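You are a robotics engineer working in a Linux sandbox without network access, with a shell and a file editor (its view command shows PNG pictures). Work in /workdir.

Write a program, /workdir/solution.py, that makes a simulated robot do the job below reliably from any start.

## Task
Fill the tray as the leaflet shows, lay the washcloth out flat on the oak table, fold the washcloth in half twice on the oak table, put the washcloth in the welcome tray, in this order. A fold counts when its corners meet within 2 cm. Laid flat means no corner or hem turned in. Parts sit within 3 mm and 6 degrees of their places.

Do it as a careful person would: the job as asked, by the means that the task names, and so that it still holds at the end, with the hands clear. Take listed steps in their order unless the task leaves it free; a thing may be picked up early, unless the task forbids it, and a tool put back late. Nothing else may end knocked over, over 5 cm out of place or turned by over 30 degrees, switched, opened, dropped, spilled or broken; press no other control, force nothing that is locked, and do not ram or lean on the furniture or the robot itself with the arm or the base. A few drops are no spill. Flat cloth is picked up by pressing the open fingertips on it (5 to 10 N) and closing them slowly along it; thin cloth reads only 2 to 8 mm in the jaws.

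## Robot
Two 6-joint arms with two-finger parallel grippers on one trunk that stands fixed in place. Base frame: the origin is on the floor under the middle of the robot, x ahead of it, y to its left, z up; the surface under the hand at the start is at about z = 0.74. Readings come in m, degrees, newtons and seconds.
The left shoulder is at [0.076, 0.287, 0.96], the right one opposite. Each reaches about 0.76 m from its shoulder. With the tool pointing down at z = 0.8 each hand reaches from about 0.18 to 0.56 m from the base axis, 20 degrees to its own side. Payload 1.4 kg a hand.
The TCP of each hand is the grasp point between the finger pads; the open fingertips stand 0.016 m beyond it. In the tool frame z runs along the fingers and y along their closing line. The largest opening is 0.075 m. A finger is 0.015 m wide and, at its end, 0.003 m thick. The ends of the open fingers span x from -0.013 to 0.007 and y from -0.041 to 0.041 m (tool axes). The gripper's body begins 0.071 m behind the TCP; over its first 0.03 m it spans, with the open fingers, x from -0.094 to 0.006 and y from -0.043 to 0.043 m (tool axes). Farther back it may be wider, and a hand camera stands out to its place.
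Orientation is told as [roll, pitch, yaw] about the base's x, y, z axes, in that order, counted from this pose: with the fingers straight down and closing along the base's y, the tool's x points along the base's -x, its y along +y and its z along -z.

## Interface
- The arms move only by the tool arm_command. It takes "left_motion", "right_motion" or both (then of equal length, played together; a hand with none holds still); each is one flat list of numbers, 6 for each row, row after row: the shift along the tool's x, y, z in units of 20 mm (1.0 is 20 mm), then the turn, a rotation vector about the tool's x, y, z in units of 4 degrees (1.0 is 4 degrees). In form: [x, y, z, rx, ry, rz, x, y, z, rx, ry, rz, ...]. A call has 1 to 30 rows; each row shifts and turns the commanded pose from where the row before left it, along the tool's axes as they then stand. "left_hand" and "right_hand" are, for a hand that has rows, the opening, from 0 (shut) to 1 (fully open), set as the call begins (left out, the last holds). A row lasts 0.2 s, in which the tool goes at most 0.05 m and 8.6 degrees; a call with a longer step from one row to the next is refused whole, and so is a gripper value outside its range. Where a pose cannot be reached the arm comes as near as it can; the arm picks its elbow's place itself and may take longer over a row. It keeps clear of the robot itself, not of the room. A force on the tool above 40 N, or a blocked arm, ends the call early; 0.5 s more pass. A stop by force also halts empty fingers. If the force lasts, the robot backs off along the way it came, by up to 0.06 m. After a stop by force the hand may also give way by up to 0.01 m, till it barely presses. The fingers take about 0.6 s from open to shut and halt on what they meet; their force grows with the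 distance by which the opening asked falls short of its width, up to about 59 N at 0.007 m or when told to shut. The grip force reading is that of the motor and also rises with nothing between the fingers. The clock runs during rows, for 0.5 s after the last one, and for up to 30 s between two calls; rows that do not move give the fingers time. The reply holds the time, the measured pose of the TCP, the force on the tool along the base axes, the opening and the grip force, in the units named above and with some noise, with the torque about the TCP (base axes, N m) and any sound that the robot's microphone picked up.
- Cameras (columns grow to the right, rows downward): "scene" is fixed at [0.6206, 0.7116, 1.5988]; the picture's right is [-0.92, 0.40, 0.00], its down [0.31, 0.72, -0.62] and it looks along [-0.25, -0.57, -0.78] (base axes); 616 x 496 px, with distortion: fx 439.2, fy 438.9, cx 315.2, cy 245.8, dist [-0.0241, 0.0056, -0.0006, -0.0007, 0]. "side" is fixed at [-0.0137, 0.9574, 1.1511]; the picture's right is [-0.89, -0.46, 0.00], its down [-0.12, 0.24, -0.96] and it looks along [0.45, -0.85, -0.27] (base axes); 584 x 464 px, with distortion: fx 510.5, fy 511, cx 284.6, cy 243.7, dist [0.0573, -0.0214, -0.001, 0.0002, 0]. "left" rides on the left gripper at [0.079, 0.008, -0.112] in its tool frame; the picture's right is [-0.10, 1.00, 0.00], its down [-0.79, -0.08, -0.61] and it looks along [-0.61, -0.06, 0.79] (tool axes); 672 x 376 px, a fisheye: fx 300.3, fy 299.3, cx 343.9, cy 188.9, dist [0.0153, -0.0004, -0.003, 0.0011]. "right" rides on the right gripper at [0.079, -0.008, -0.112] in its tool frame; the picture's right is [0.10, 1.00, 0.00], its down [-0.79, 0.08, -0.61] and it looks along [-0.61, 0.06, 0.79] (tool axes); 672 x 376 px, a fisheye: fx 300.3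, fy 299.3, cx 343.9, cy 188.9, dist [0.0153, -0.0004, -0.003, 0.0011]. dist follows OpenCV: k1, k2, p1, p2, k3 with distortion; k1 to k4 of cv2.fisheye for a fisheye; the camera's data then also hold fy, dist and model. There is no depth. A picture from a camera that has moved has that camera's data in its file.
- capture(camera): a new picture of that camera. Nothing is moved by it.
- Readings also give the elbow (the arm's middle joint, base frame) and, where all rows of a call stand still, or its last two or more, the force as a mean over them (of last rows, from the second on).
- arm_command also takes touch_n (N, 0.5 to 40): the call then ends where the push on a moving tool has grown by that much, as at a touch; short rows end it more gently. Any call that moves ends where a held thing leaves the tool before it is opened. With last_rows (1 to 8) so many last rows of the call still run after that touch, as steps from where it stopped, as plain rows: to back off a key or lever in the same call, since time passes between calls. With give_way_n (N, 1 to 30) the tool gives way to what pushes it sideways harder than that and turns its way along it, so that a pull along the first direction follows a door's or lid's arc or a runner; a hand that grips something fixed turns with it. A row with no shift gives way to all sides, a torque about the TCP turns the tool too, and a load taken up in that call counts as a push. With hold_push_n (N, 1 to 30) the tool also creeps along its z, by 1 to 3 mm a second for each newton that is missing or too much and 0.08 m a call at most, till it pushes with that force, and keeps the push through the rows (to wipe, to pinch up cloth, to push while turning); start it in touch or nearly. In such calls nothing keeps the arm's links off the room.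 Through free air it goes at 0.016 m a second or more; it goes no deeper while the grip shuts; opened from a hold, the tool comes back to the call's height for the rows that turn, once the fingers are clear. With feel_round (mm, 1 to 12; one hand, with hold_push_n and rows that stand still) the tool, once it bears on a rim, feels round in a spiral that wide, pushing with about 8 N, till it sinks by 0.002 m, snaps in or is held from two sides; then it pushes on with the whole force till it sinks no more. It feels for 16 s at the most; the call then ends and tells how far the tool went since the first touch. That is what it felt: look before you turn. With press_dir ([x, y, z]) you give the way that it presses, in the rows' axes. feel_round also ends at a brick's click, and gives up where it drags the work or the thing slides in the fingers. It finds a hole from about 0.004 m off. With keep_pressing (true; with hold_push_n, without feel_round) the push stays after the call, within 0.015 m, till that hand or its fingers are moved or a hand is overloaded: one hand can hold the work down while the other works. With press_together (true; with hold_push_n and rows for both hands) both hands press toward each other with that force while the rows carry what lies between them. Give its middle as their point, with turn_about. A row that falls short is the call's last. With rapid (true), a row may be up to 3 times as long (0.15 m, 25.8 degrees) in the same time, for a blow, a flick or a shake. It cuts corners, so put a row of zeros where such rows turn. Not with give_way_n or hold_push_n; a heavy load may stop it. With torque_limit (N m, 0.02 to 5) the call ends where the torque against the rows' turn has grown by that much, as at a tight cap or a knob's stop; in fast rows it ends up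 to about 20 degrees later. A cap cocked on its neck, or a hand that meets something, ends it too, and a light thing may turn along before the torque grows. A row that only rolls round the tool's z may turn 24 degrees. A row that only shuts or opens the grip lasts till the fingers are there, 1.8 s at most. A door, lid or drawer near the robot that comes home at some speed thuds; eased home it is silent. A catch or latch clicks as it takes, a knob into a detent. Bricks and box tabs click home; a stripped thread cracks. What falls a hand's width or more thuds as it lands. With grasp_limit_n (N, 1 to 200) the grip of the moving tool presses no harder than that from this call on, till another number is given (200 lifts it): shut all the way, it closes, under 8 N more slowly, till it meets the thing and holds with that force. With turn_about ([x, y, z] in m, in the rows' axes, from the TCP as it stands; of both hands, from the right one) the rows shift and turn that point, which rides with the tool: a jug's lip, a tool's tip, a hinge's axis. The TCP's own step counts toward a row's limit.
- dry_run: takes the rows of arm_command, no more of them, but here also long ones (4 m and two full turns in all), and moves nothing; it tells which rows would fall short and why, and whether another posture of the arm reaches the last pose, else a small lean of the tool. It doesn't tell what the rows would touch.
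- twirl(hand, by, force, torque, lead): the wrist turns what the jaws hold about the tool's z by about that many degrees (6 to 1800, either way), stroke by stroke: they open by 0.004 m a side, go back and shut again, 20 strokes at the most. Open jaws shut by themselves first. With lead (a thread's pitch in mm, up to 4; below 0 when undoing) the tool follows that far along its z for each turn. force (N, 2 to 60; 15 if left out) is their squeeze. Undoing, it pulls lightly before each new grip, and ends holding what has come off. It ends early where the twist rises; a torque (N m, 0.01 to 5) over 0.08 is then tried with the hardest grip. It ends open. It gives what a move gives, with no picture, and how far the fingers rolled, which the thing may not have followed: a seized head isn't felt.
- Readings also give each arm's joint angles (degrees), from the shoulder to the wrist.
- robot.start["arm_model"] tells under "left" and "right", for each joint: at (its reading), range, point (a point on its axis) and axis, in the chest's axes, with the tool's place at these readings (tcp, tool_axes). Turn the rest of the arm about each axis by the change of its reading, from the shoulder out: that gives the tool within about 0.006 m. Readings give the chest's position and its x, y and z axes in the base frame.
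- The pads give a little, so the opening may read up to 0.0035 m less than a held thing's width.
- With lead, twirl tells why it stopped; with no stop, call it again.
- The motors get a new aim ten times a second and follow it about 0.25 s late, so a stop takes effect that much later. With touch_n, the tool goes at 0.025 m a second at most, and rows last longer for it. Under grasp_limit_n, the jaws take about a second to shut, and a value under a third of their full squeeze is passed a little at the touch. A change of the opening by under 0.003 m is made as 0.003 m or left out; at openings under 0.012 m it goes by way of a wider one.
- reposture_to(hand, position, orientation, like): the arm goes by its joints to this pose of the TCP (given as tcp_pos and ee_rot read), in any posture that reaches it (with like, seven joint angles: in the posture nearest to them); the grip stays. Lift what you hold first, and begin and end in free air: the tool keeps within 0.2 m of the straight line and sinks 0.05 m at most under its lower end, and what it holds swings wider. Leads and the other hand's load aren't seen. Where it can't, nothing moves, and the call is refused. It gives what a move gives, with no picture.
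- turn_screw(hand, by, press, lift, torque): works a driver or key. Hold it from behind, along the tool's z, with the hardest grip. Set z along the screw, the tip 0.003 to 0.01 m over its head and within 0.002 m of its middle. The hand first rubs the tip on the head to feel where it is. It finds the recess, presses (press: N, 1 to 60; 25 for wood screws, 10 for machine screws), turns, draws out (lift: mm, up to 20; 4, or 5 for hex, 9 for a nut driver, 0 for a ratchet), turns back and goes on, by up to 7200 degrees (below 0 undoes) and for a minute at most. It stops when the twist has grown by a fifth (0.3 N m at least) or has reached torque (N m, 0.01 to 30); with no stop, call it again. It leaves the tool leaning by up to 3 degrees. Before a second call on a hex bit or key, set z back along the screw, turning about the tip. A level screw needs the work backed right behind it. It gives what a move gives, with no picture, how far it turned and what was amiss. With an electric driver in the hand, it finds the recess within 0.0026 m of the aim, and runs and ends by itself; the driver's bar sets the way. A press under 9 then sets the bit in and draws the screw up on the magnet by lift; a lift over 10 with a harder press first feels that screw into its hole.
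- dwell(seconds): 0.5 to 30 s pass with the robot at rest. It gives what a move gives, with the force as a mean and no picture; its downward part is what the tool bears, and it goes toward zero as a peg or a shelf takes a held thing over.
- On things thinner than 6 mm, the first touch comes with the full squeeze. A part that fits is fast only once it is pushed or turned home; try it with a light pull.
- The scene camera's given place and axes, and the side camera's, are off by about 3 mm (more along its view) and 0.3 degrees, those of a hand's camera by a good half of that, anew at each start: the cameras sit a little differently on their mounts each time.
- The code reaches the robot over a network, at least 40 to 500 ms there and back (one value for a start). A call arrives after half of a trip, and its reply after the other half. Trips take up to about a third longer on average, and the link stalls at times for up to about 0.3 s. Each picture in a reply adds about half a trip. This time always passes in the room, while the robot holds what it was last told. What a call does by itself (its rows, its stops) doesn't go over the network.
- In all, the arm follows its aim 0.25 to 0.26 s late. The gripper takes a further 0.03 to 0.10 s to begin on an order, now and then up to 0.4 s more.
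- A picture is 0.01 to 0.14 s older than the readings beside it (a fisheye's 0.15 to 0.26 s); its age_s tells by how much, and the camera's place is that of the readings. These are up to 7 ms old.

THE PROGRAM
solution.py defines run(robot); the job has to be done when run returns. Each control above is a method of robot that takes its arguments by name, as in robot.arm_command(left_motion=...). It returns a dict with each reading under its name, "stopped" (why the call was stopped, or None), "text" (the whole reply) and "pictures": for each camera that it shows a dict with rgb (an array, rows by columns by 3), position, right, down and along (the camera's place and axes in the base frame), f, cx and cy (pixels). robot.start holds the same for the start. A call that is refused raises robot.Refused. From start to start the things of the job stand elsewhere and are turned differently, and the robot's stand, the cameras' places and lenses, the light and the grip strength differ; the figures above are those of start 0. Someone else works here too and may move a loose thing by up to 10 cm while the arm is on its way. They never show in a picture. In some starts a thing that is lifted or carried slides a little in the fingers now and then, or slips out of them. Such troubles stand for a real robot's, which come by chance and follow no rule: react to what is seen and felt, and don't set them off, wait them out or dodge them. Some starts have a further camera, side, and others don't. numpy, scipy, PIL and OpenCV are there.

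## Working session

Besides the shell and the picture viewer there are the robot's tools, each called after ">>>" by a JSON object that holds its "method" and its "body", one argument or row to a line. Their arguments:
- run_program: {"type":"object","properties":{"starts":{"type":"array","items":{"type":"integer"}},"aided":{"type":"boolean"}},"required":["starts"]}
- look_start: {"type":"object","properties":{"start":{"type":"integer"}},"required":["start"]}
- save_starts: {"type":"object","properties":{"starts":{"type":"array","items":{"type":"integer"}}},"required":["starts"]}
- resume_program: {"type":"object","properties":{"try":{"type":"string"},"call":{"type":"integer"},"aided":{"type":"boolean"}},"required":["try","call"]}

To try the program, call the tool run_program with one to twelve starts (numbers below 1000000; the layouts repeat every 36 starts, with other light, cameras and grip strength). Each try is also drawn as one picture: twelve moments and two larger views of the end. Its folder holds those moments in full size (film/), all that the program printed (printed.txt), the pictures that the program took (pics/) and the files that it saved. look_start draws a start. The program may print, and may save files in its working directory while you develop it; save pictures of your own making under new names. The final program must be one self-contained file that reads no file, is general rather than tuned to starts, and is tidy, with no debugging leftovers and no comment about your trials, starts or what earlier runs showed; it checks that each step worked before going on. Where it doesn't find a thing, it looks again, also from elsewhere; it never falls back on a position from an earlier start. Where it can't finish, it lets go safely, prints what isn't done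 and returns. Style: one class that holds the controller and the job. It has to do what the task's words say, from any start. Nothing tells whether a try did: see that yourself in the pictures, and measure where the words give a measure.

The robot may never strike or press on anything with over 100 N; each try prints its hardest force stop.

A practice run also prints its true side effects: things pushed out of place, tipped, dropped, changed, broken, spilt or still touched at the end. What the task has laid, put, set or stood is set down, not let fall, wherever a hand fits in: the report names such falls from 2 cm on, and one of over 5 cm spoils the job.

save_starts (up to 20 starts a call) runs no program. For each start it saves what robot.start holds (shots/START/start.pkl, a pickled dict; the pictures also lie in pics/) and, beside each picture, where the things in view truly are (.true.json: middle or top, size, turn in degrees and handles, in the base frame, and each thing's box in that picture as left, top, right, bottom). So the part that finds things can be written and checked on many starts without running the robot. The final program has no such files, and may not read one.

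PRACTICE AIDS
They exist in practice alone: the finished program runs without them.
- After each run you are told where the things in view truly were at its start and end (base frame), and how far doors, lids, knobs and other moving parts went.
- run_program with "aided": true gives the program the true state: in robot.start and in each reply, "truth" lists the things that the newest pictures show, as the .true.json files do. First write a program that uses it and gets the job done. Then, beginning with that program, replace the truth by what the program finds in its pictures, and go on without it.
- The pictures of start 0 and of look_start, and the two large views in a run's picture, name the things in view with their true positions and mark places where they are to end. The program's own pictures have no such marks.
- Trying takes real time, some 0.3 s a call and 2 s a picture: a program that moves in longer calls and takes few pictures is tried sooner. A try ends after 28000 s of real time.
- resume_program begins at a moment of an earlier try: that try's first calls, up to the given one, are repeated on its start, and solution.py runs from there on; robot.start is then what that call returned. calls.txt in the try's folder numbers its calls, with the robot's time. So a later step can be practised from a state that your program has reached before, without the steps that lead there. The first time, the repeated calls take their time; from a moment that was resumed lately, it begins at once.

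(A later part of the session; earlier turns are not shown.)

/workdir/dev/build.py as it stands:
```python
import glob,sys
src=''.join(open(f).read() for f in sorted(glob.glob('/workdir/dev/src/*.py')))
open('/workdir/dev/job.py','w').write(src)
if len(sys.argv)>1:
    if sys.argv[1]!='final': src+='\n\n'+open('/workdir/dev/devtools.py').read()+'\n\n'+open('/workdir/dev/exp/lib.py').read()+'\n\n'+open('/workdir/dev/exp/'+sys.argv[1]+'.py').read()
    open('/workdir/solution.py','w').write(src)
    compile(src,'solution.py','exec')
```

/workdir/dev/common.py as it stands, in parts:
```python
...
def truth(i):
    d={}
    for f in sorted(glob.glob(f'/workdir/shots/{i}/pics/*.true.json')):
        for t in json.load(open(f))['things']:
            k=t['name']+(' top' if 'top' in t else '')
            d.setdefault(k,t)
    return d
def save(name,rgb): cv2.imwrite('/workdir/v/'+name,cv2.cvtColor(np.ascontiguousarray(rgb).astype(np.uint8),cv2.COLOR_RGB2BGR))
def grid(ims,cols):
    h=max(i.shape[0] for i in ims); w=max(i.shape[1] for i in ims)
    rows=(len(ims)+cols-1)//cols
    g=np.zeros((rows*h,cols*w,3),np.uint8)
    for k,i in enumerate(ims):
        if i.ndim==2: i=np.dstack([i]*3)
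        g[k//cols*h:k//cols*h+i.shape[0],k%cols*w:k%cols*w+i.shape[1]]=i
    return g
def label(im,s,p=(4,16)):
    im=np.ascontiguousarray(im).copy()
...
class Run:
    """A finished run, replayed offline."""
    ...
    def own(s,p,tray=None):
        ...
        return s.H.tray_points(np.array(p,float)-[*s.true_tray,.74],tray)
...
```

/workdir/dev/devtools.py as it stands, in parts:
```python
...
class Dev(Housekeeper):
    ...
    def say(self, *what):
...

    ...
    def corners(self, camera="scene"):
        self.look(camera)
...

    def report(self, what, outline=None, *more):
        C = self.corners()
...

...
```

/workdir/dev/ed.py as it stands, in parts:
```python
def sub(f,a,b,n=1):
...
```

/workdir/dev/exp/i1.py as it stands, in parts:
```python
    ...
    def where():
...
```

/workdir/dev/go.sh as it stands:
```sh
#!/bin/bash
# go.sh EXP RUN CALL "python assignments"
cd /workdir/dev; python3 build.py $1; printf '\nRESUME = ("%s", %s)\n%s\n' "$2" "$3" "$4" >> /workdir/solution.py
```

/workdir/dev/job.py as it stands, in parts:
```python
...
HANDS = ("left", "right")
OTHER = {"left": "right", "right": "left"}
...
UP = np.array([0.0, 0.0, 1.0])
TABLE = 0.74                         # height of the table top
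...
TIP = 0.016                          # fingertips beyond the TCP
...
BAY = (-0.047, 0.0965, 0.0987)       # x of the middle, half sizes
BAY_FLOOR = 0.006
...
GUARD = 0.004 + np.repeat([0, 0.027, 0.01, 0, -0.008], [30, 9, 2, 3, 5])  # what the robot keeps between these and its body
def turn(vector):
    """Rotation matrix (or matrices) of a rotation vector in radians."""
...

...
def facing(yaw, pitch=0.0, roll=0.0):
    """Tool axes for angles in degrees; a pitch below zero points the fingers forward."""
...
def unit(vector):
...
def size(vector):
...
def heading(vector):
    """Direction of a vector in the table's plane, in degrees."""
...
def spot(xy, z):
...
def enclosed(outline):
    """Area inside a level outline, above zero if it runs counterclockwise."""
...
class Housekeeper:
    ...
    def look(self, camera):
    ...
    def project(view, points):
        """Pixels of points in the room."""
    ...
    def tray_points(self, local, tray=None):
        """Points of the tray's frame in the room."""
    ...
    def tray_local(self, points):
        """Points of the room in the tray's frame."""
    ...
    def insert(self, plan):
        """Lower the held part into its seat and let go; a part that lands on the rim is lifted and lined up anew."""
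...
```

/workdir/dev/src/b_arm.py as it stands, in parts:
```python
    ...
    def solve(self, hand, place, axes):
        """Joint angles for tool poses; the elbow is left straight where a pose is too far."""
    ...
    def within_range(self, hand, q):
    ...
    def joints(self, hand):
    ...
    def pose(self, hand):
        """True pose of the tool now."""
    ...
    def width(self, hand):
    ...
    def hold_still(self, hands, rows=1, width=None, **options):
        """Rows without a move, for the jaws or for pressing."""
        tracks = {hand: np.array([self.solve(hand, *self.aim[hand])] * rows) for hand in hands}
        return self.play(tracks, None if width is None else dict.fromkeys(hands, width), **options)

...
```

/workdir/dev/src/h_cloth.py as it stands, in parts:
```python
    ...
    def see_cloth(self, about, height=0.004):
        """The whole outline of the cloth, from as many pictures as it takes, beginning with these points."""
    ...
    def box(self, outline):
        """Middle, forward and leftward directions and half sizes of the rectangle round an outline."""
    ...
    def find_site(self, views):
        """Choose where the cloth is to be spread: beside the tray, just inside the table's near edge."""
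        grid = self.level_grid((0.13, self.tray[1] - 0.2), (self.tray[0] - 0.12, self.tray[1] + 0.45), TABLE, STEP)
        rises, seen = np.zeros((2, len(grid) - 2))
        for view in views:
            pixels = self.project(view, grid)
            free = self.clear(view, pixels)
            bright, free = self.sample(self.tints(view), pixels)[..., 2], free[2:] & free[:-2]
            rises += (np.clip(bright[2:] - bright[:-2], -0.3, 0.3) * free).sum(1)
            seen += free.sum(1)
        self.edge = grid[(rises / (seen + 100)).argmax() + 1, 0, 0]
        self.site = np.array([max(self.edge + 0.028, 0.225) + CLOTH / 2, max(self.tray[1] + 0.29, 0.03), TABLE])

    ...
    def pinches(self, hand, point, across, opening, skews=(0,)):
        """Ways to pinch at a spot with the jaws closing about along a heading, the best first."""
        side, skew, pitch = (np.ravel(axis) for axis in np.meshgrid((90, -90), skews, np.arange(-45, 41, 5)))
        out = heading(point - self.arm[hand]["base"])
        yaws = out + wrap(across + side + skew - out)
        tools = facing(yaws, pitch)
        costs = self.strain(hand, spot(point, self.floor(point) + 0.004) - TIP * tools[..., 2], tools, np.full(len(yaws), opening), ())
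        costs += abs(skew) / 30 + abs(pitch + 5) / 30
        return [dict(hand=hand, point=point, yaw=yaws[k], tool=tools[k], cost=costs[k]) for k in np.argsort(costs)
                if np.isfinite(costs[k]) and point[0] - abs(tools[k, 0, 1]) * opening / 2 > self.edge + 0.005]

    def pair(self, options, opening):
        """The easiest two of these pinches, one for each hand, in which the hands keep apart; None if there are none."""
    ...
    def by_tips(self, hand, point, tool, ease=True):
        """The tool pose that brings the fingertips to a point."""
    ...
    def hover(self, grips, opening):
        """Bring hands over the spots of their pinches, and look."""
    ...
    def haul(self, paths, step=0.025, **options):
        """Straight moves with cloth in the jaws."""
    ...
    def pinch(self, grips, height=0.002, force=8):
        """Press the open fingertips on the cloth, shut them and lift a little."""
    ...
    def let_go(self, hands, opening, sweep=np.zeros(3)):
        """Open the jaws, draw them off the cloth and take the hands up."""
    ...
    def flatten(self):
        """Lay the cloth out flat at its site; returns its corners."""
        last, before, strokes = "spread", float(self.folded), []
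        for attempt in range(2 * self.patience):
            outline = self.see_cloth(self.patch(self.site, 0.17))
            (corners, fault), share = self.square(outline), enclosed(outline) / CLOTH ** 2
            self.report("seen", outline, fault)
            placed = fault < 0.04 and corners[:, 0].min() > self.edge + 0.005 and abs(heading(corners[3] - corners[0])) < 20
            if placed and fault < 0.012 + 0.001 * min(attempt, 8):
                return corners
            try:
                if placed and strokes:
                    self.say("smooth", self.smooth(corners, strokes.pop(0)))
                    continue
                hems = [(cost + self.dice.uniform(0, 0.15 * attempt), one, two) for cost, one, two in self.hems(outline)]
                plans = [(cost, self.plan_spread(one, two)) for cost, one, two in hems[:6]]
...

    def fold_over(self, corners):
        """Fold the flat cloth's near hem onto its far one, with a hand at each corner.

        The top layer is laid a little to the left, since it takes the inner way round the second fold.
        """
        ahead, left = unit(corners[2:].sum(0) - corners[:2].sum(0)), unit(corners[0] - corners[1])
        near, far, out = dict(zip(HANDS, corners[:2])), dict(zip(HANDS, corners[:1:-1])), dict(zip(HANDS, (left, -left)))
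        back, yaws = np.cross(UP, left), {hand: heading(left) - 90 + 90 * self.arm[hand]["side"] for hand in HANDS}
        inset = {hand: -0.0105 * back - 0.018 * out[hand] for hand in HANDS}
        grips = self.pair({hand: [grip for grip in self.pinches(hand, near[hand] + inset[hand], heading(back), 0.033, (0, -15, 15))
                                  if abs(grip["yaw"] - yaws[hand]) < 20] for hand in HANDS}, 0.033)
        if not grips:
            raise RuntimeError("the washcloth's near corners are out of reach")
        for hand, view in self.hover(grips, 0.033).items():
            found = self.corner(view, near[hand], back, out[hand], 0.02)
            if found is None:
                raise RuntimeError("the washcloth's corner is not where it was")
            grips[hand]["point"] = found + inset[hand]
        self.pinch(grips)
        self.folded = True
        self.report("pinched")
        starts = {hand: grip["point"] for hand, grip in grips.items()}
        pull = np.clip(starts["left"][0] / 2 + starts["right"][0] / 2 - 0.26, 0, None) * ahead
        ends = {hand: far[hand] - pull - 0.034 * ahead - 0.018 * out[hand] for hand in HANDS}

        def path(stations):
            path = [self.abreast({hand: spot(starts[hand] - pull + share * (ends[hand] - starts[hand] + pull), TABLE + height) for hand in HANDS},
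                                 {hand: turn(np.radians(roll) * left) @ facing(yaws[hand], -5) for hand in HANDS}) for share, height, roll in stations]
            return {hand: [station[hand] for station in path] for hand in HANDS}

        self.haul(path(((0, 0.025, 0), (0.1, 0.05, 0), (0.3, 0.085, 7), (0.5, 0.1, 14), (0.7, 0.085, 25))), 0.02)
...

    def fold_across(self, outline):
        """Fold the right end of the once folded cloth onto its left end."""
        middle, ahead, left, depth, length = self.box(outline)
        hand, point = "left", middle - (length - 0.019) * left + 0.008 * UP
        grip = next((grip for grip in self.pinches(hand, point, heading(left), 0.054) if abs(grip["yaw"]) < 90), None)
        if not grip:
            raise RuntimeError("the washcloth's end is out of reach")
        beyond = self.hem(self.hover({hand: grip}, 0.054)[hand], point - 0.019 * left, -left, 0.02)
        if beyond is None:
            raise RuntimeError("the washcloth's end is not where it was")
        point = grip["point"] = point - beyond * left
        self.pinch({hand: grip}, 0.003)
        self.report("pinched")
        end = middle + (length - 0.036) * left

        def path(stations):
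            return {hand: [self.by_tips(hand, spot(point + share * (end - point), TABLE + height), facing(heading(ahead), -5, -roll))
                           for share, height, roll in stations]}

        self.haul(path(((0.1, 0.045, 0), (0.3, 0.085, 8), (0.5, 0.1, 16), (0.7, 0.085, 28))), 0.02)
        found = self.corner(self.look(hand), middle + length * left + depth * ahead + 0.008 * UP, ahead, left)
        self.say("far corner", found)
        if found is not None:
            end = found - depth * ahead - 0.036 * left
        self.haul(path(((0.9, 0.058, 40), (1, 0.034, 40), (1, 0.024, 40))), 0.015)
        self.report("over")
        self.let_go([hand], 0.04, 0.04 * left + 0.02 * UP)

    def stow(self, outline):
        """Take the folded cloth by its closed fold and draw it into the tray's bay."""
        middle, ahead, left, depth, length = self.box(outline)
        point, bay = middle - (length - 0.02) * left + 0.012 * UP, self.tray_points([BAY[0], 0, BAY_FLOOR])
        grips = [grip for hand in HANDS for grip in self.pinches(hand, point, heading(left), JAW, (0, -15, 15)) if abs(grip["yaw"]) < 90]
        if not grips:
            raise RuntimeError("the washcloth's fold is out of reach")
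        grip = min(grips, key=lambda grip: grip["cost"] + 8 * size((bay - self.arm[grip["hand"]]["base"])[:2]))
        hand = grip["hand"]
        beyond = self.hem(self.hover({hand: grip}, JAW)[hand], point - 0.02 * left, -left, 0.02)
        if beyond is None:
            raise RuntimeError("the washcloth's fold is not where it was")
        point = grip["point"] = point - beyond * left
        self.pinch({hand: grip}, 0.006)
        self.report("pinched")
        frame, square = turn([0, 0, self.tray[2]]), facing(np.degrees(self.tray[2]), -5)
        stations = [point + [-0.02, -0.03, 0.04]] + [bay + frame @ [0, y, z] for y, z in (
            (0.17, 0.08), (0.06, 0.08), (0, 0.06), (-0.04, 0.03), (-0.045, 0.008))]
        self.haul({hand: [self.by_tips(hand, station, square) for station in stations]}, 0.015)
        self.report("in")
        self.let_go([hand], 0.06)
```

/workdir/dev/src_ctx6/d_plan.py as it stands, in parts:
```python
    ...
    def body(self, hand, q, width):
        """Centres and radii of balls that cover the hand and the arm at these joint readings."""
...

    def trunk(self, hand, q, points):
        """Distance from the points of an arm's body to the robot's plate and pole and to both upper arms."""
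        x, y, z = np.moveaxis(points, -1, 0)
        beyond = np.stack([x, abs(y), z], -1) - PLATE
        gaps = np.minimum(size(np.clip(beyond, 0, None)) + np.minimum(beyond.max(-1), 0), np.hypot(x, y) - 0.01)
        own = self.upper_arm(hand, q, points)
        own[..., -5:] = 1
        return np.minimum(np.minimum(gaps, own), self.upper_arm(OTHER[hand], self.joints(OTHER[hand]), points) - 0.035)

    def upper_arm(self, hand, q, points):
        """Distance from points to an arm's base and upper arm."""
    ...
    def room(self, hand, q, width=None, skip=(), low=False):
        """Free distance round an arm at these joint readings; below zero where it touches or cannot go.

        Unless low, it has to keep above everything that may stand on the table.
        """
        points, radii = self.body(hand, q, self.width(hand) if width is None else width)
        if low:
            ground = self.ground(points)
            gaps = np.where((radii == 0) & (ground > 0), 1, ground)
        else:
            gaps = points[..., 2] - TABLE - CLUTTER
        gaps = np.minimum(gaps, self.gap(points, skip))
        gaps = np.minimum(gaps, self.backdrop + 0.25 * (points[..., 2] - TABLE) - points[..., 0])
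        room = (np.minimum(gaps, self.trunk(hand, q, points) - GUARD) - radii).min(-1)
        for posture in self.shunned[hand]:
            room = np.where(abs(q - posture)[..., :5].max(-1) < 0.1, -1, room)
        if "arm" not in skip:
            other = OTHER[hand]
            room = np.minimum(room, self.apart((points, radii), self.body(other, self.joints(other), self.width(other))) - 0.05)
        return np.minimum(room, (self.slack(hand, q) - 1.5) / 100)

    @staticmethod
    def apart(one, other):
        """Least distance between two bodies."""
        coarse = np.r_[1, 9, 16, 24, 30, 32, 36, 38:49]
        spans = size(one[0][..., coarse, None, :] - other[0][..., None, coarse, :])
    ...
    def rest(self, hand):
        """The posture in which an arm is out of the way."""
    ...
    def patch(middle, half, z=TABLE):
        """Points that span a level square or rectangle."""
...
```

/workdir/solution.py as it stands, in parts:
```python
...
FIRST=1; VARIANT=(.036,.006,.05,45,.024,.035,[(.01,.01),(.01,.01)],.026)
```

```bash
cd /workdir/dev; cat ed.py; cat > /tmp/e.py <<'E'
from ed import sub
import re
f='src/h_cloth.py'
s=open(f).read()
a=s.index('    def fold_across'); b=s.index('    def stow')
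s=s[:a]+'''    def fold_across(self, outline):
        """Fold the right end of the once folded cloth onto its left end."""
        middle, ahead, left, depth, length = self.box(outline)
        hand, hem, inset = "left", middle + depth * ahead + 0.006 * UP, 0.015 * left - 0.05 * ahead
        grip = next((grip for grip in self.pinches(hand, hem - length * left + inset, heading(left), 0.042) if abs(grip["yaw"]) < 90), None)
        if not grip:
            raise RuntimeError("the washcloth's end is out of reach")
        found = self.corner(self.hover({hand: grip}, 0.042)[hand], hem - length * left, ahead, -left, 0.02)
        if found is None:
            raise RuntimeError("the washcloth's end is not where it was")
        start = grip["point"] = found + inset
        self.pinch({hand: grip}, 0.003)
        self.report("pinched")
        target = hem + length * left

        def path(stations):
            end = target - 0.05 * ahead - 0.035 * left
            return {hand: [self.by_tips(hand, spot(start + share * (end - start), TABLE + height), turn(-np.radians(roll) * ahead) @ grip["tool"])
                           for share, height, roll in stations]}

        self.haul(path(((0.1, 0.045, 0), (0.3, 0.085, 9), (0.5, 0.1, 18), (0.7, 0.085, 32))), 0.02)
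        found = self.corner(self.look(hand), target, ahead, left)
        self.say("far corner", found)
        target = target if found is None else found
        self.haul(path(((0.9, 0.058, 45), (1, 0.034, 45), (1, 0.024, 45))), 0.015)
        self.report("over")
        self.let_go([hand], 0.035, 0.02 * left + 0.02 * UP)

'''+s[b:]
open(f,'w').write(s)
sub(f,'''        ahead, left = unit(corners[2:].sum(0) - corners[:2].sum(0)), unit(corners[0] - corners[1])
        near, far, out = dict(zip(HANDS, corners[:2])), dict(zip(HANDS, corners[:1:-1])), dict(zip(HANDS, (left, -left)))
        back, yaws = np.cross(UP, left), {hand: heading(left) - 90 + 90 * self.arm[hand]["side"] for hand in HANDS}
        inset = {hand: -0.0105 * back - 0.018 * out[hand] for hand in HANDS}
        grips = self.pair({hand: [grip for grip in self.pinches(hand, near[hand] + inset[hand], heading(back), 0.033, (0, -15, 15))
                                  if abs(grip["yaw"] - yaws[hand]) < 20] for hand in HANDS}, 0.033)
        if not grips:
            raise RuntimeError("the washcloth's near corners are out of reach")
        for hand, view in self.hover(grips, 0.033).items():
            found = self.corner(view, near[hand], back, out[hand], 0.02)
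            if found is None:
                raise RuntimeError("the washcloth's corner is not where it was")
            grips[hand]["point"] = found + inset[hand]
''','''        ahead, left = unit(corners[2:].sum(0) - corners[:2].sum(0)), unit(corners[0] - corners[1])
        near, far, out = dict(zip(HANDS, corners[:2])), dict(zip(HANDS, corners[:1:-1])), dict(zip(HANDS, (left, -left)))
        grips = self.near_grips(corners)
        for hand, view in self.hover(grips, 0.033).items():
            found = self.corner(view, near[hand], np.cross(UP, left), out[hand], 0.02)
            if found is None:
                raise RuntimeError("the washcloth's corner is not where it was")
            grips[hand]["point"] = grips[hand]["point"] + found - near[hand]
''')
sub(f,'''turn(np.radians(roll) * left) @ facing(yaws[hand], -5) for hand''','''turn(np.radians(roll) * left) @ facing(grips[hand]["yaw"], -5) for hand''')
sub(f,'''    def fold_over(self''','''    def near_grips(self, corners):
        """The pinches with which both hands take the near hem of the open cloth by its ends; None if they cannot."""
        left, options = unit(corners[0] - corners[1]), {}
        back = np.cross(UP, left)
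        for hand, corner in zip(HANDS, corners):
            side = self.arm[hand]["side"]
            options[hand] = [grip for grip in self.pinches(hand, corner - 0.0105 * back + 0.018 * side * left, heading(back), 0.033, (0, -15, 15))
                             if abs(grip["yaw"] - heading(left) + 90 - 90 * side) < 20]
        return self.pair(options, 0.033)

    def fold_over(self''')
sub(f,'/ 2 - 0.26, 0, None)','/ 2 - 0.24, 0, None)')
sub(f,'''placed = fault < 0.04 and corners[:, 0].min() > self.edge + 0.005 and abs(heading(corners[3] - corners[0])) < 20''',
 '''placed = fault < 0.04 and abs(heading(corners[3] - corners[0])) < 15 and self.near_grips(corners)''')
sub(f,'* opening / 2 > self.edge + 0.005]','* opening / 2 > self.edge - 0.002]')
sub(f,'max(self.edge + 0.028, 0.225)','max(self.edge + 0.034, 0.235)')
f='src/d_plan.py'
sub(f,'''    def trunk(self, hand, q, points):
        """Distance from the points of an arm's body to the robot's plate and pole and to both upper arms."""''','''    def trunk(self, hand, q, points, other):
        """Distance from the points of an arm's body to the robot's plate and pole and to both upper arms, the other in this posture."""''')
sub(f,'self.upper_arm(OTHER[hand], self.joints(OTHER[hand]), points) - 0.035)','self.upper_arm(OTHER[hand], other, points) - 0.035)')
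sub(f,'''        room = (np.minimum(gaps, self.trunk(hand, q, points) - GUARD) - radii).min(-1)
        for posture in self.shunned[hand]:
            room = np.where(abs(q - posture)[..., :5].max(-1) < 0.1, -1, room)
        if "arm" not in skip:
            other = OTHER[hand]
            room = np.minimum(room, self.apart((points, radii), self.body(other, self.joints(other), self.width(other))) - 0.05)
''','''        other = OTHER[hand]
        posture = self.rest(other) if "arm" in skip else self.joints(other)
        room = (np.minimum(gaps, self.trunk(hand, q, points, posture) - GUARD) - radii).min(-1)
        if "arm" not in skip:
            room = np.minimum(room, self.apart((points, radii), self.body(other, posture, self.width(other))) - 0.05)
        for shunned in self.shunned[hand]:
            room = np.where(abs(q - shunned)[..., :5].max(-1) < 0.1, -1, room)
''')
f='src/b_arm.py'
sub(f,'''tracks = {hand: np.array([self.solve(hand, *self.aim[hand])] * rows) for hand in hands}''','''tracks = {hand: np.array([self.within_range(hand, self.solve(hand, *self.aim[hand]))] * rows) for hand in hands}''')
E
python3 -c "import sys; sys.path.insert(0,'.'); exec(open('/tmp/e.py').read())"
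cat > exp/v3.py <<'E'
def tip(H, h):
    p, R = H.pose(h); return p + TIP * R[:, 2]

mm = lambda v: (np.array(v) * 1000).round().astype(int)

def stack(H, what, T=None):
    K = H.corners()[H.order]
    print(what, *mm((K[:3] - K[3])[:, :2]), "z", mm(K[:, 2] - TABLE), "max", mm(size(K[:, None, :2] - K[:, :2]).max()), "at", mm(K[3, :2]),
          "open", H.spy.truth["washcloth"]["lies_open"], "w", mm(H.width("left")), mm(H.width("right")))

def experiment(H):
    if FIRST:
        H.tag = "fold1"
        C = H.corners(); a = np.arctan2(*(C - C.mean(0))[:, [1, 0]].T); H.order = np.argsort((a - np.pi / 2) % (2 * np.pi))
        H.fold_over(np.array([spot(c, TABLE + .004) for c in C[H.order]]))
        outline = H.see_cloth(H.patch((0.43, H.site[1]), (0.1, 0.17)), 0.008)
        K = H.corners()[H.order]; print("fold1", mm(K[0] - K[3]), mm(K[1] - K[2]))
        H.tag = "fold2"
        H.fold_across(outline)
        print("fold2 done at call", H.spy.calls, H.order)
    else:
        H.order = ORDER
    outline = H.see_cloth(H.patch((0.43, H.site[1] + 0.07), 0.1), 0.012)
    stack(H, "folded"); H.report("fold2", outline)
    H.tag = "stow"
    trial(H, outline, *VARIANT)
    outline = H.see_cloth(H.patch(H.tray_points([BAY[0], 0, 0]), 0.11), 0.018)
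    b = H.box(outline); stack(H, "stowed"); H.report("stowed", outline)
    print("box", mm(H.tray_local(b[0])[:2] - (BAY[0], 0)), round(heading(b[1])), mm(b[3:]) * 2, round(enclosed(outline) / b[3] / b[4] / 4, 2))

def trial(H, outline, inner, outer, roll, force, height, hand="left"):
    middle, ahead, left, depth, length = H.box(outline)
    wide = inner + outer
    point = middle + (length - (inner - outer) / 2) * left + 0.015 * UP
    grip = next(g for g in H.pinches(hand, point, heading(left), wide) if abs(g["yaw"]) < 90)
    grip["tool"] = turn(-np.radians(roll) * ahead) @ grip["tool"]
    beyond = H.hem(H.hover({hand: grip}, wide)[hand], point + (inner - outer) / 2 * left, left, 0.02)
    point = grip["point"] = point + beyond * left
    H.pinch({hand: grip}, height, force)
    stack(H, "held")
    bay = H.tray_points([BAY[0], 0, BAY_FLOOR])
    frame, square = turn([0, 0, H.tray[2]]), facing(np.degrees(H.tray[2]), -5)
    up = [spot(point + y * left, TABLE + z) for y, z in ((-0.01, 0.05), (-0.04, 0.1), (-0.09, 0.15), (-0.14, 0.2))]
    H.haul({hand: [H.by_tips(hand, s, grip["tool"]) for s in up]}, 0.02)
    stack(H, "up")
    H.haul({hand: [H.by_tips(hand, bay + frame @ [0, -0.09, 0.19], square)]}, 0.015, rest=4)
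    stack(H, "above")
    down = [(bay + frame @ [0, y, z], r) for y, z, r in ((-0.08, 0.14, 0), (-0.03, 0.105, 8), (0.02, 0.065, 16), (0.045, 0.035, 25), (0.05, 0.015, 25))]
    H.haul({hand: [H.by_tips(hand, s, turn(-np.radians(r) * frame[:, 0]) @ square) for s, r in down]}, 0.015)
    stack(H, "in")
    H.let_go([hand], 0.05, 0.01 * frame[:, 1] + 0.03 * UP)
E
./go.sh v3 024_start17 70 "FIRST=1; VARIANT=(0.04,0.01,0,8,0.006)"; ls /workdir/runs | tail -5
```

```text
def sub(f,a,b,n=1):
    f='/workdir/dev/'+f; s=open(f).read(); assert s.count(a)>=1,(f,a[:60]); assert n==0 or s.count(a)==n,(f,a[:60],s.count(a)); open(f,'w').write(s.replace(a,b))
024_start33
024_start34
025_start17
026_start17
027_start17
```

>>> {"method": "resume_program", "body": {
  "try": "024_start17",
  "call": 70,
  "aided": true
}}

```text
start 17: the program ran to its end; ended at 280 s after 66 calls; force stops 0; side effects: none; picture: runs/028_start17/film.png
truly, at the start (base frame, m): monoi flask middle [0.579, -0.193, 0.779], turned 50.0 degrees; lotion flask middle [0.238, -0.337, 0.779], turned 94.0 degrees; bath salts flask middle [0.526, -0.335, 0.779], turned 87.0 degrees; guest soap middle [0.435, -0.325, 0.752], turned 42.0 degrees; bud vase middle [0.576, -0.28, 0.764], turned -15.0 degrees; tiare flower middle [0.54, 0.001, 0.751], turned -44.0 degrees; washcloth middle [0.31, 0.102, 0.757], its own corners [[0.272, 0.199, 0.743], [0.342, 0.12, 0.743], [0.435, 0.008, 0.743], [0.185, 0.052, 0.743]], 39% lying open; oak table top [0.525, 0.375, 0.74], turned -90.0 degrees; welcome tray top [0.333, -0.175, 0.746], turned -90.0 degrees; flower block middle [0.575, 0.055, 0.754], turned -90.0 degrees; welcome tray middle [0.38, -0.175, 0.751], turned -90.0 degrees
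truly, at the end (base frame, m): monoi flask middle [0.579, -0.193, 0.779], turned 50.0 degrees; lotion flask middle [0.238, -0.337, 0.779], turned 94.0 degrees; bath salts flask middle [0.526, -0.335, 0.779], turned 87.0 degrees; guest soap middle [0.435, -0.325, 0.752], turned 42.0 degrees; bud vase middle [0.576, -0.28, 0.764], turned -15.0 degrees; tiare flower middle [0.568, -0.009, 0.751], turned -176.0 degrees; washcloth middle [0.363, -0.187, 0.764], its own corners [[0.43, -0.126, 0.766], [0.386, -0.098, 0.749], [0.338, -0.15, 0.76], [0.423, -0.117, 0.775]], 27% lying open; oak table top [0.525, 0.375, 0.74], turned -90.0 degrees; welcome tray top [0.333, -0.175, 0.746], turned -90.0 degrees; leaflet middle [0.758, -0.169, 0.873], turned -89.0 degrees; welcome tray middle [0.38, -0.175, 0.751], turned -90.0 degrees; orange t-shirt middle [0.412, 0.599, 0.766], its own corners (two of the hem, then the upper outer ends) [[0.43, 0.591, 0.741], [0.396, 0.65, 0.741], [0.374, 0.686, 0.745], [0.479, 0.526, 0.741]], the middle of its top edge [0.412, 0.714, 0.741], 24% lying open; flower block middle [0.575, 0.055, 0.754], turned -90.0 degrees
fold1 [ 2  6 17] [10 14  5]
fold2 done at call 107 [3 2 1 0]
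folded [5 7] [5 0] [ 2 -8] z [10 18 23  3] max 15 at [483 284] open 0.26 w 75 75
held [2 7] [-7  1] [ -1 -10] z [16 28 45  3] max 17 at [481 289] open 0.25 w 4 75
up [1 8] [-29 -64] [ 11 -99] z [ 15 178 229   3] max 107 at [491 240] open 0.21 w 4 75
above [-5 10] [-67 -89] [ -42 -106] z [ 34 165 228  26] max 122 at [ 435 -122] open 0.24 w 4 75
in [-7  9] [-92 -23] [-34  27] z [36 18 44 26] max 95 at [ 435 -123] open 0.26 w 4 75
stowed [-7  9] [-92 -24] [-44  28] z [35 20  9 26] max 95 at [ 435 -123] open 0.27 w 49 75
box [28 -5] 9 [156 160] 0.9
cpu 3 MB 191 t 279.4 calls 136
```

```bash
cd /workdir/dev; ./go.sh v3 028_start17 107 "FIRST=0; ORDER=[3,2,1,0]; VARIANT=(0.04,0.015,18,10,0.008)"
```

```text
(no output)
```

>>> {"method": "resume_program", "body": {
  "try": "028_start17",
  "call": 107,
  "aided": true
}}

```text
start 17: the program ran to its end; ended at 276 s after 29 calls; force stops 0; side effects: none; picture: runs/029_start17/film.png
truly, at the start (base frame, m): monoi flask middle [0.579, -0.193, 0.779], turned 50.0 degrees; lotion flask middle [0.238, -0.337, 0.779], turned 94.0 degrees; bath salts flask middle [0.526, -0.335, 0.779], turned 87.0 degrees; guest soap middle [0.435, -0.325, 0.752], turned 42.0 degrees; bud vase middle [0.576, -0.28, 0.764], turned -15.0 degrees; tiare flower middle [0.54, 0.001, 0.751], turned -44.0 degrees; washcloth middle [0.31, 0.102, 0.757], its own corners [[0.272, 0.199, 0.743], [0.342, 0.12, 0.743], [0.435, 0.008, 0.743], [0.185, 0.052, 0.743]], 39% lying open; oak table top [0.525, 0.375, 0.74], turned -90.0 degrees; welcome tray top [0.333, -0.175, 0.746], turned -90.0 degrees; flower block middle [0.575, 0.055, 0.754], turned -90.0 degrees; welcome tray middle [0.38, -0.175, 0.751], turned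 -90.0 degrees
truly, at the end (base frame, m): monoi flask middle [0.579, -0.193, 0.779], turned 50.0 degrees; lotion flask middle [0.238, -0.337, 0.779], turned 94.0 degrees; bath salts flask middle [0.526, -0.335, 0.779], turned 87.0 degrees; guest soap middle [0.435, -0.325, 0.752], turned 42.0 degrees; bud vase middle [0.576, -0.28, 0.764], turned -15.0 degrees; tiare flower middle [0.568, -0.009, 0.751], turned -176.0 degrees; washcloth middle [0.342, -0.187, 0.76], its own corners [[0.414, -0.143, 0.749], [0.402, -0.112, 0.757], [0.402, -0.109, 0.749], [0.374, -0.109, 0.751]], 26% lying open; oak table top [0.525, 0.375, 0.74], turned -90.0 degrees; welcome tray top [0.333, -0.175, 0.746], turned -90.0 degrees; welcome tray middle [0.38, -0.175, 0.751], turned -90.0 degrees; flower block middle [0.575, 0.055, 0.754], turned -90.0 degrees; orange t-shirt middle [0.412, 0.599, 0.766], its own corners (two of the hem, then the upper outer ends) [[0.43, 0.591, 0.741], [0.396, 0.65, 0.741], [0.374, 0.686, 0.745], [0.479, 0.526, 0.741]], the middle of its top edge [0.412, 0.714, 0.741], 24% lying open; leaflet middle [0.758, -0.169, 0.873], turned -89.0 degrees
folded [5 7] [5 0] [ 2 -8] z [10 18 23  3] max 15 at [483 284] open 0.26 w 75 75
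held [2 3] [ 3 -4] [  4 -10] z [26 34 43  3] max 13 at [480 294] open 0.25 w 7 75
up [-18 -37] [-11 -47] [ 15 -76] z [199 205 219  38] max 77 at [488 233] open 0.11 w 7 75
above [-41 -43] [-14 -45] [ 24 -72] z [180 198 224  13] max 76 at [ 373 -158] open 0.15 w 7 75
in [-40  35] [-10  34] [-10  30] z [16 29 40  9] max 53 at [ 419 -140] open 0.26 w 7 75
stowed [-40  34] [-12  34] [-12  31] z [11  9 17  9] max 52 at [ 419 -140] open 0.26 w 50 75
box [  9 -14] -1 [152 162] 0.89
cpu 2 MB 184 t 275.4 calls 136
```

```bash
cd /workdir/dev; cat >> exp/v3.py <<'E'

edge_trial = trial

def trial(H, outline, inner, outer, height, legs, hand="right", sweep=(0, 0)):
    middle, ahead, left, depth, length = H.box(outline)
    wide = inner + outer
    point = middle - (length - (inner - outer) / 2) * left + 0.012 * UP
    grip = next(g for g in H.pinches(hand, point, heading(left), wide) if abs(g["yaw"]) < 90)
    beyond = H.hem(H.hover({hand: grip}, wide)[hand], point - (inner - outer) / 2 * left, -left, 0.02)
    point = grip["point"] = point - beyond * left
    H.pinch({hand: grip}, height)
    stack(H, "held")
    bay = H.tray_points([BAY[0], 0, BAY_FLOOR])
    frame = turn([0, 0, H.tray[2]])
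    first = (point - bay) @ frame
    print("from", mm(first))
    for leg in legs:
        H.haul({hand: [H.by_tips(hand, bay + frame @ [s * first[0] + x, y + sy * first[1], z], facing(np.degrees(H.tray[2]) + yaw, -5, roll)) for s, x, sy, y, z, yaw, roll in leg]}, 0.015)
        stack(H, "leg")
    H.let_go([hand], 0.06, frame @ [0, *sweep])
E
./go.sh v3 028_start17 107 "FIRST=0; ORDER=[3,2,1,0]; VARIANT=(0.055,0.018,0.006,[[(1,0,1,-.01,.04,0,0),(1,0,1,0,.1,0,0),(1,0,1,0.03,.16,0,0),(1,0,1,0.05,.2,0,0)],[(0,0,0,.15,.2,0,0)],[(0,0,0,.12,.16,0,0),(0,0,0,.06,.12,0,0),(0,0,0,0,.07,0,0),(0,0,0,-.04,.03,0,0),(0,0,0,-.045,.008,0,0)]])"
```

```text
(no output)
```

>>> {"method": "resume_program", "body": {
  "try": "028_start17",
  "call": 107,
  "aided": true
}}

```text
start 17: the program ran to its end; ended at 275 s after 28 calls; force stops 0; side effects: none; picture: runs/030_start17/film.png
truly, at the start (base frame, m): monoi flask middle [0.579, -0.193, 0.779], turned 50.0 degrees; lotion flask middle [0.238, -0.337, 0.779], turned 94.0 degrees; bath salts flask middle [0.526, -0.335, 0.779], turned 87.0 degrees; guest soap middle [0.435, -0.325, 0.752], turned 42.0 degrees; bud vase middle [0.576, -0.28, 0.764], turned -15.0 degrees; tiare flower middle [0.54, 0.001, 0.751], turned -44.0 degrees; washcloth middle [0.31, 0.102, 0.757], its own corners [[0.272, 0.199, 0.743], [0.342, 0.12, 0.743], [0.435, 0.008, 0.743], [0.185, 0.052, 0.743]], 39% lying open; oak table top [0.525, 0.375, 0.74], turned -90.0 degrees; welcome tray top [0.333, -0.175, 0.746], turned -90.0 degrees; flower block middle [0.575, 0.055, 0.754], turned -90.0 degrees; welcome tray middle [0.38, -0.175, 0.751], turned -90.0 degrees
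truly, at the end (base frame, m): monoi flask middle [0.579, -0.193, 0.779], turned 50.0 degrees; lotion flask middle [0.238, -0.337, 0.779], turned 94.0 degrees; bath salts flask middle [0.526, -0.335, 0.779], turned 87.0 degrees; guest soap middle [0.435, -0.325, 0.752], turned 42.0 degrees; bud vase middle [0.576, -0.28, 0.764], turned -15.0 degrees; tiare flower middle [0.568, -0.009, 0.751], turned -176.0 degrees; washcloth middle [0.321, -0.167, 0.759], its own corners [[0.352, -0.079, 0.749], [0.382, -0.09, 0.768], [0.368, -0.078, 0.767], [0.36, -0.078, 0.757]], 27% lying open; oak table top [0.525, 0.375, 0.74], turned -90.0 degrees; welcome tray top [0.333, -0.175, 0.746], turned -90.0 degrees; welcome tray middle [0.38, -0.175, 0.751], turned -90.0 degrees; orange t-shirt middle [0.412, 0.599, 0.766], its own corners (two of the hem, then the upper outer ends) [[0.43, 0.591, 0.741], [0.396, 0.65, 0.741], [0.374, 0.686, 0.745], [0.479, 0.526, 0.741]], the middle of its top edge [0.412, 0.714, 0.741], 24% lying open; flower block middle [0.575, 0.055, 0.754], turned -90.0 degrees; leaflet middle [0.758, -0.169, 0.873], turned -89.0 degrees
folded [5 7] [5 0] [ 2 -8] z [10 18 23  3] max 15 at [483 284] open 0.26 w 75 75
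held [4 7] [ 5 -1] [ 2 -9] z [11 19 24  3] max 16 at [485 268] open 0.22 w 75 11
from [ 95 323   6]
leg [-8 33] [-6 40] [-4 48] z [ 64  77 102  65] max 48 at [481 198] open 0.13 w 75 11
leg [-1 32] [ 7 39] [21 46] z [ 71  79 100  70] max 51 at [339 -13] open 0.14 w 75 10
leg [9 4] [17 -1] [ 32 -15] z [16 24 25  9] max 35 at [357 -86] open 0.23 w 75 10
stowed [8 1] [16  1] [ 30 -11] z [17 27 28  9] max 32 at [357 -76] open 0.27 w 75 75
box [-10   9] 19 [164 152] 0.91
cpu 2 MB 183 t 273.6 calls 135
```

```bash
cd /workdir/dev; cat > st.py <<'E'
# python3 st.py RUN -> hand-camera pictures of the cloth after stow/fold plus scene crops
import sys
from common import *
import job as jb
R=Run(sys.argv[1]); H=R.H; ims=[]
es=[e for e in R.looks if e['kind']=='capture' and 'file' in e and e['tag'] in sys.argv[2].split(',')]
for e in es:
    v=R.view(e)
    T=e['truth'].get('washcloth')
    if not T: continue
    c=R.own(T['centre']); p=H.project(v,c); s=100 if e['camera']=='scene' else 170
    im=cv2.getRectSubPix(v['rgb'],(2*s,2*s),tuple(map(float,p)))
    ims.append(label(cv2.resize(im,(340,340),interpolation=cv2.INTER_CUBIC),f"{e['n']} {e['camera']}"))
save('a.png',grid(ims[-12:],4))
E
python3 st.py 030_start17 stow
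```

```text
(no output)
```

View /workdir/v/a.png

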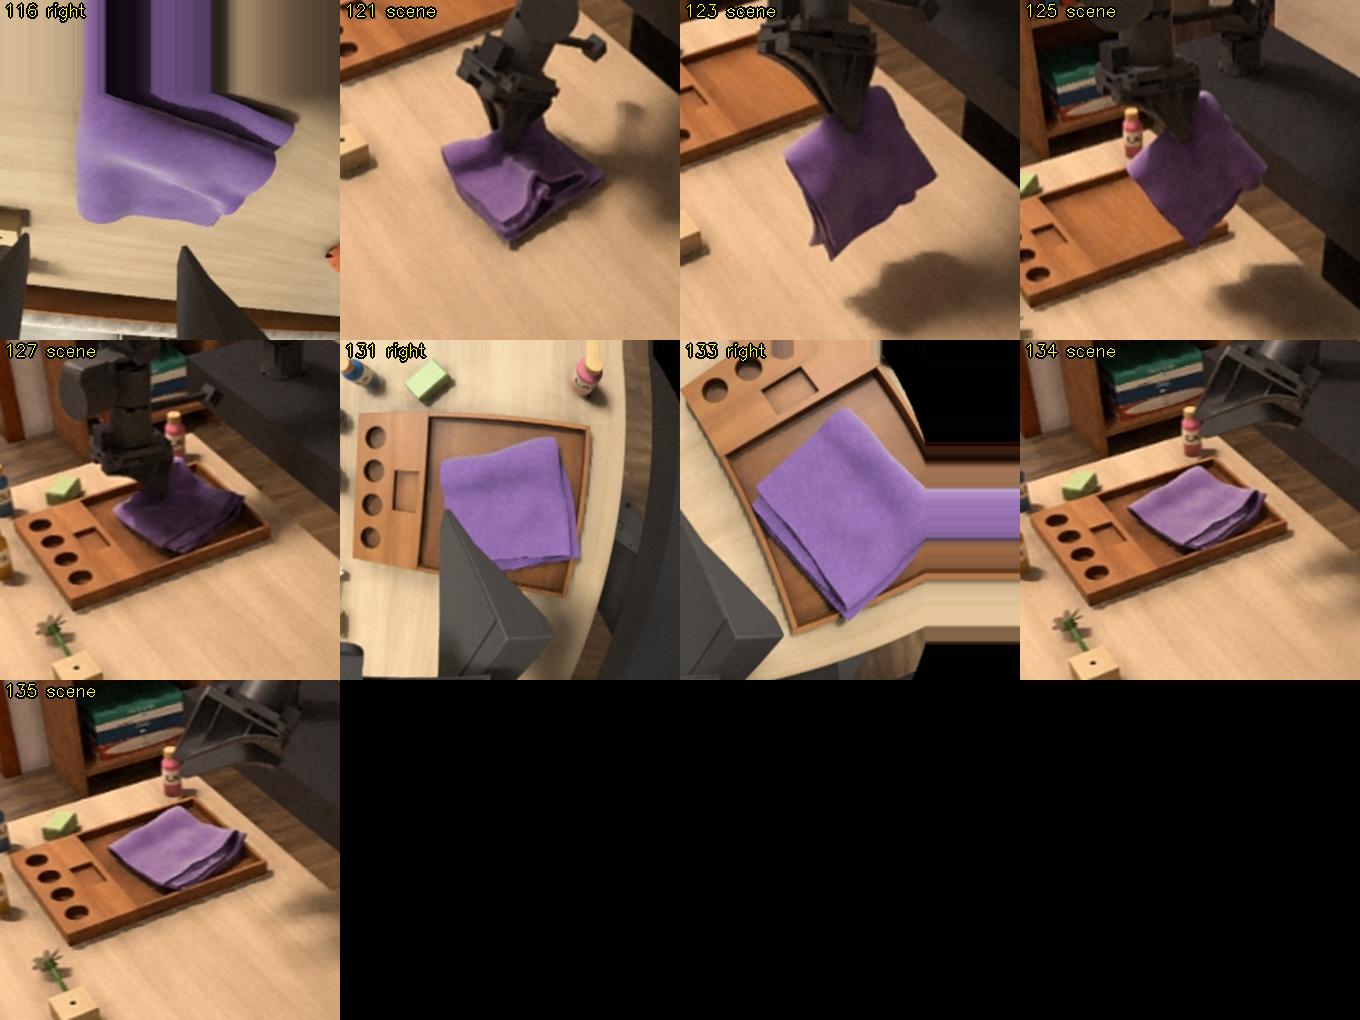

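```bash
cd /workdir/dev; ./go.sh v3 028_start17 107 "FIRST=0; ORDER=[3,2,1,0]; VARIANT=(0.055,0.018,0.006,[[(1,0,1,-.01,.015,0,0),(.4,0,0,.24,.015,-25,0),(0.05,0,0,.17,.025,-15,0),(0,0,0,.13,.035,0,0)],[(0,0,0,.03,.035,0,0)],[(0,0,0,-.03,.03,0,0),(0,0,0,-.05,.008,0,0)]])"
```

```text
(no output)
```

>>> {"method": "resume_program", "body": {
  "try": "028_start17",
  "call": 107,
  "aided": true
}}

```text
start 17: the program ran to its end; ended at 270 s after 28 calls; force stops 0; side effects: none; picture: runs/031_start17/film.png
truly, at the start (base frame, m): monoi flask middle [0.579, -0.193, 0.779], turned 50.0 degrees; lotion flask middle [0.238, -0.337, 0.779], turned 94.0 degrees; bath salts flask middle [0.526, -0.335, 0.779], turned 87.0 degrees; guest soap middle [0.435, -0.325, 0.752], turned 42.0 degrees; bud vase middle [0.576, -0.28, 0.764], turned -15.0 degrees; tiare flower middle [0.54, 0.001, 0.751], turned -44.0 degrees; washcloth middle [0.31, 0.102, 0.757], its own corners [[0.272, 0.199, 0.743], [0.342, 0.12, 0.743], [0.435, 0.008, 0.743], [0.185, 0.052, 0.743]], 39% lying open; oak table top [0.525, 0.375, 0.74], turned -90.0 degrees; welcome tray top [0.333, -0.175, 0.746], turned -90.0 degrees; flower block middle [0.575, 0.055, 0.754], turned -90.0 degrees; welcome tray middle [0.38, -0.175, 0.751], turned -90.0 degrees
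truly, at the end (base frame, m): monoi flask middle [0.579, -0.193, 0.779], turned 50.0 degrees; lotion flask middle [0.238, -0.337, 0.779], turned 94.0 degrees; bath salts flask middle [0.526, -0.335, 0.779], turned 87.0 degrees; guest soap middle [0.435, -0.325, 0.752], turned 42.0 degrees; bud vase middle [0.576, -0.28, 0.764], turned -15.0 degrees; tiare flower middle [0.568, -0.009, 0.751], turned -176.0 degrees; washcloth middle [0.324, -0.167, 0.761], its own corners [[0.371, -0.084, 0.749], [0.372, -0.088, 0.768], [0.368, -0.079, 0.763], [0.37, -0.079, 0.756]], 24% lying open; oak table top [0.525, 0.375, 0.74], turned -90.0 degrees; welcome tray top [0.333, -0.175, 0.746], turned -90.0 degrees; welcome tray middle [0.38, -0.175, 0.751], turned -90.0 degrees; orange t-shirt middle [0.412, 0.599, 0.766], its own corners (two of the hem, then the upper outer ends) [[0.43, 0.591, 0.741], [0.396, 0.65, 0.741], [0.374, 0.686, 0.745], [0.479, 0.526, 0.741]], the middle of its top edge [0.412, 0.714, 0.741], 24% lying open; flower block middle [0.575, 0.055, 0.754], turned -90.0 degrees; leaflet middle [0.758, -0.169, 0.873], turned -89.0 degrees
folded [5 7] [5 0] [ 2 -8] z [10 18 23  3] max 15 at [483 284] open 0.26 w 75 75
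held [4 7] [5 0] [ 2 -8] z [11 19 24  3] max 15 at [485 267] open 0.22 w 75 11
from [ 95 322   6]
leg [4 7] [5 0] [ 4 -6] z [10 18 23  3] max 13 at [381  67] open 0.21 w 75 10
leg [1 9] [-1  9] [2 2] z [13 24 38  3] max 9 at [376 -33] open 0.21 w 75 10
leg [-1  5] [-3  5] [ 0 -6] z [18 25 30  9] max 11 at [378 -96] open 0.21 w 75 10
stowed [-1  5] [-3  5] [ 1 -4] z [16 23 28  9] max 10 at [376 -81] open 0.24 w 75 75
box [-10   9] 21 [152 146] 0.92
cpu 2 MB 182 t 269.2 calls 135
```

```bash
cd /workdir/dev; python3 - <<'E'
from ed import sub
sub('exp/v3.py','''facing(np.degrees(H.tray[2]) + yaw, -5, roll)) for s''','''turn(np.radians(yaw + np.degrees(H.tray[2]) - grip["yaw"]) * UP) @ grip["tool"] @ turn([np.radians(roll), 0, 0])) for s''')
sub('exp/v3.py','''print("from", mm(first))''','''print("from", mm(first), grip["yaw"], np.degrees(np.arcsin(grip["tool"][2, 0])))''')
sub('exp/v3.py','''        stack(H, "leg")''','''        stack(H, f"leg {np.degrees(np.arcsin(H.pose(hand)[1][2, :2])).round()}")''')
E
./go.sh v3 028_start17 107 "FIRST=0; ORDER=[3,2,1,0]; VARIANT=(0.055,0.018,0.006,[[(1,0,1,-.01,.015,0,0),(.4,0,0,.24,.015,-25,0),(0.05,0,0,.17,.025,-15,0),(0,0,0,.13,.035,0,0)],[(0,0,0,.03,.035,0,0)],[(0,0,0,-.03,.03,0,0),(0,0,0,-.056,.008,0,0)]])"
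```

```text
(no output)
```

>>> {"method": "resume_program", "body": {
  "try": "028_start17",
  "call": 107,
  "aided": true
}}

```text
start 17: the program ran to its end; ended at 270 s after 28 calls; force stops 0; side effects: none; picture: runs/032_start17/film.png
truly, at the start (base frame, m): monoi flask middle [0.579, -0.193, 0.779], turned 50.0 degrees; lotion flask middle [0.238, -0.337, 0.779], turned 94.0 degrees; bath salts flask middle [0.526, -0.335, 0.779], turned 87.0 degrees; guest soap middle [0.435, -0.325, 0.752], turned 42.0 degrees; bud vase middle [0.576, -0.28, 0.764], turned -15.0 degrees; tiare flower middle [0.54, 0.001, 0.751], turned -44.0 degrees; washcloth middle [0.31, 0.102, 0.757], its own corners [[0.272, 0.199, 0.743], [0.342, 0.12, 0.743], [0.435, 0.008, 0.743], [0.185, 0.052, 0.743]], 39% lying open; oak table top [0.525, 0.375, 0.74], turned -90.0 degrees; welcome tray top [0.333, -0.175, 0.746], turned -90.0 degrees; flower block middle [0.575, 0.055, 0.754], turned -90.0 degrees; welcome tray middle [0.38, -0.175, 0.751], turned -90.0 degrees
truly, at the end (base frame, m): monoi flask middle [0.579, -0.193, 0.779], turned 50.0 degrees; lotion flask middle [0.238, -0.337, 0.779], turned 94.0 degrees; bath salts flask middle [0.526, -0.335, 0.779], turned 87.0 degrees; guest soap middle [0.435, -0.325, 0.752], turned 42.0 degrees; bud vase middle [0.576, -0.28, 0.764], turned -15.0 degrees; tiare flower middle [0.568, -0.009, 0.751], turned -176.0 degrees; washcloth middle [0.336, -0.174, 0.759], its own corners [[0.388, -0.094, 0.749], [0.401, -0.107, 0.769], [0.399, -0.097, 0.763], [0.393, -0.093, 0.756]], 26% lying open; oak table top [0.525, 0.375, 0.74], turned -90.0 degrees; welcome tray top [0.333, -0.175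, 0.746], turned -90.0 degrees; welcome tray middle [0.38, -0.175, 0.751], turned -90.0 degrees; flower block middle [0.575, 0.055, 0.754], turned -90.0 degrees; orange t-shirt middle [0.412, 0.599, 0.766], its own corners (two of the hem, then the upper outer ends) [[0.43, 0.591, 0.741], [0.396, 0.65, 0.741], [0.374, 0.686, 0.745], [0.479, 0.526, 0.741]], the middle of its top edge [0.412, 0.714, 0.741], 24% lying open; leaflet middle [0.758, -0.169, 0.873], turned -89.0 degrees
folded [5 7] [5 0] [ 2 -8] z [10 18 23  3] max 15 at [483 284] open 0.26 w 75 75
held [4 7] [5 0] [ 2 -8] z [11 19 24  3] max 15 at [483 268] open 0.22 w 75 11
from [ 95 322   6] 7.78125 -35.0
leg [-20.  -0.] [5 7] [5 0] [ 2 -6] z [10 18 23  3] max 13 at [397  58] open 0.21 w 75 11
leg [-20.  -0.] [5 6] [9 0] [ 13 -12] z [27 37 48  7] max 20 at [396 -42] open 0.21 w 75 11
leg [-21.   1.] [4 1] [10 -3] [ 11 -13] z [16 23 29  9] max 17 at [ 388 -104] open 0.22 w 75 11
stowed [5 1] [11 -3] [ 13 -13] z [16 23 29  9] max 18 at [393 -91] open 0.26 w 75 75
box [0 0] 8 [158 148] 0.93
cpu 2 MB 182 t 269.3 calls 135
```

```bash
cd /workdir/dev; ./go.sh v3 028_start17 107 "FIRST=0; ORDER=[3,2,1,0]; VARIANT=(0.055,0.018,0.006,[[(1,0,1,-.01,.012,0,0),(.4,0,0,.24,.012,-25,0),(0.05,0,0,.17,.02,-15,0),(0,0,0,.13,.028,-8,0)],[(0,0,0,.075,.028,-5,0),(0,0,0,.05,.012,-5,0)],[(0,0,0,0,.01,-5,0)],[(0,0,0,-.056,.008,-5,0)]])"
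```

```text
(no output)
```

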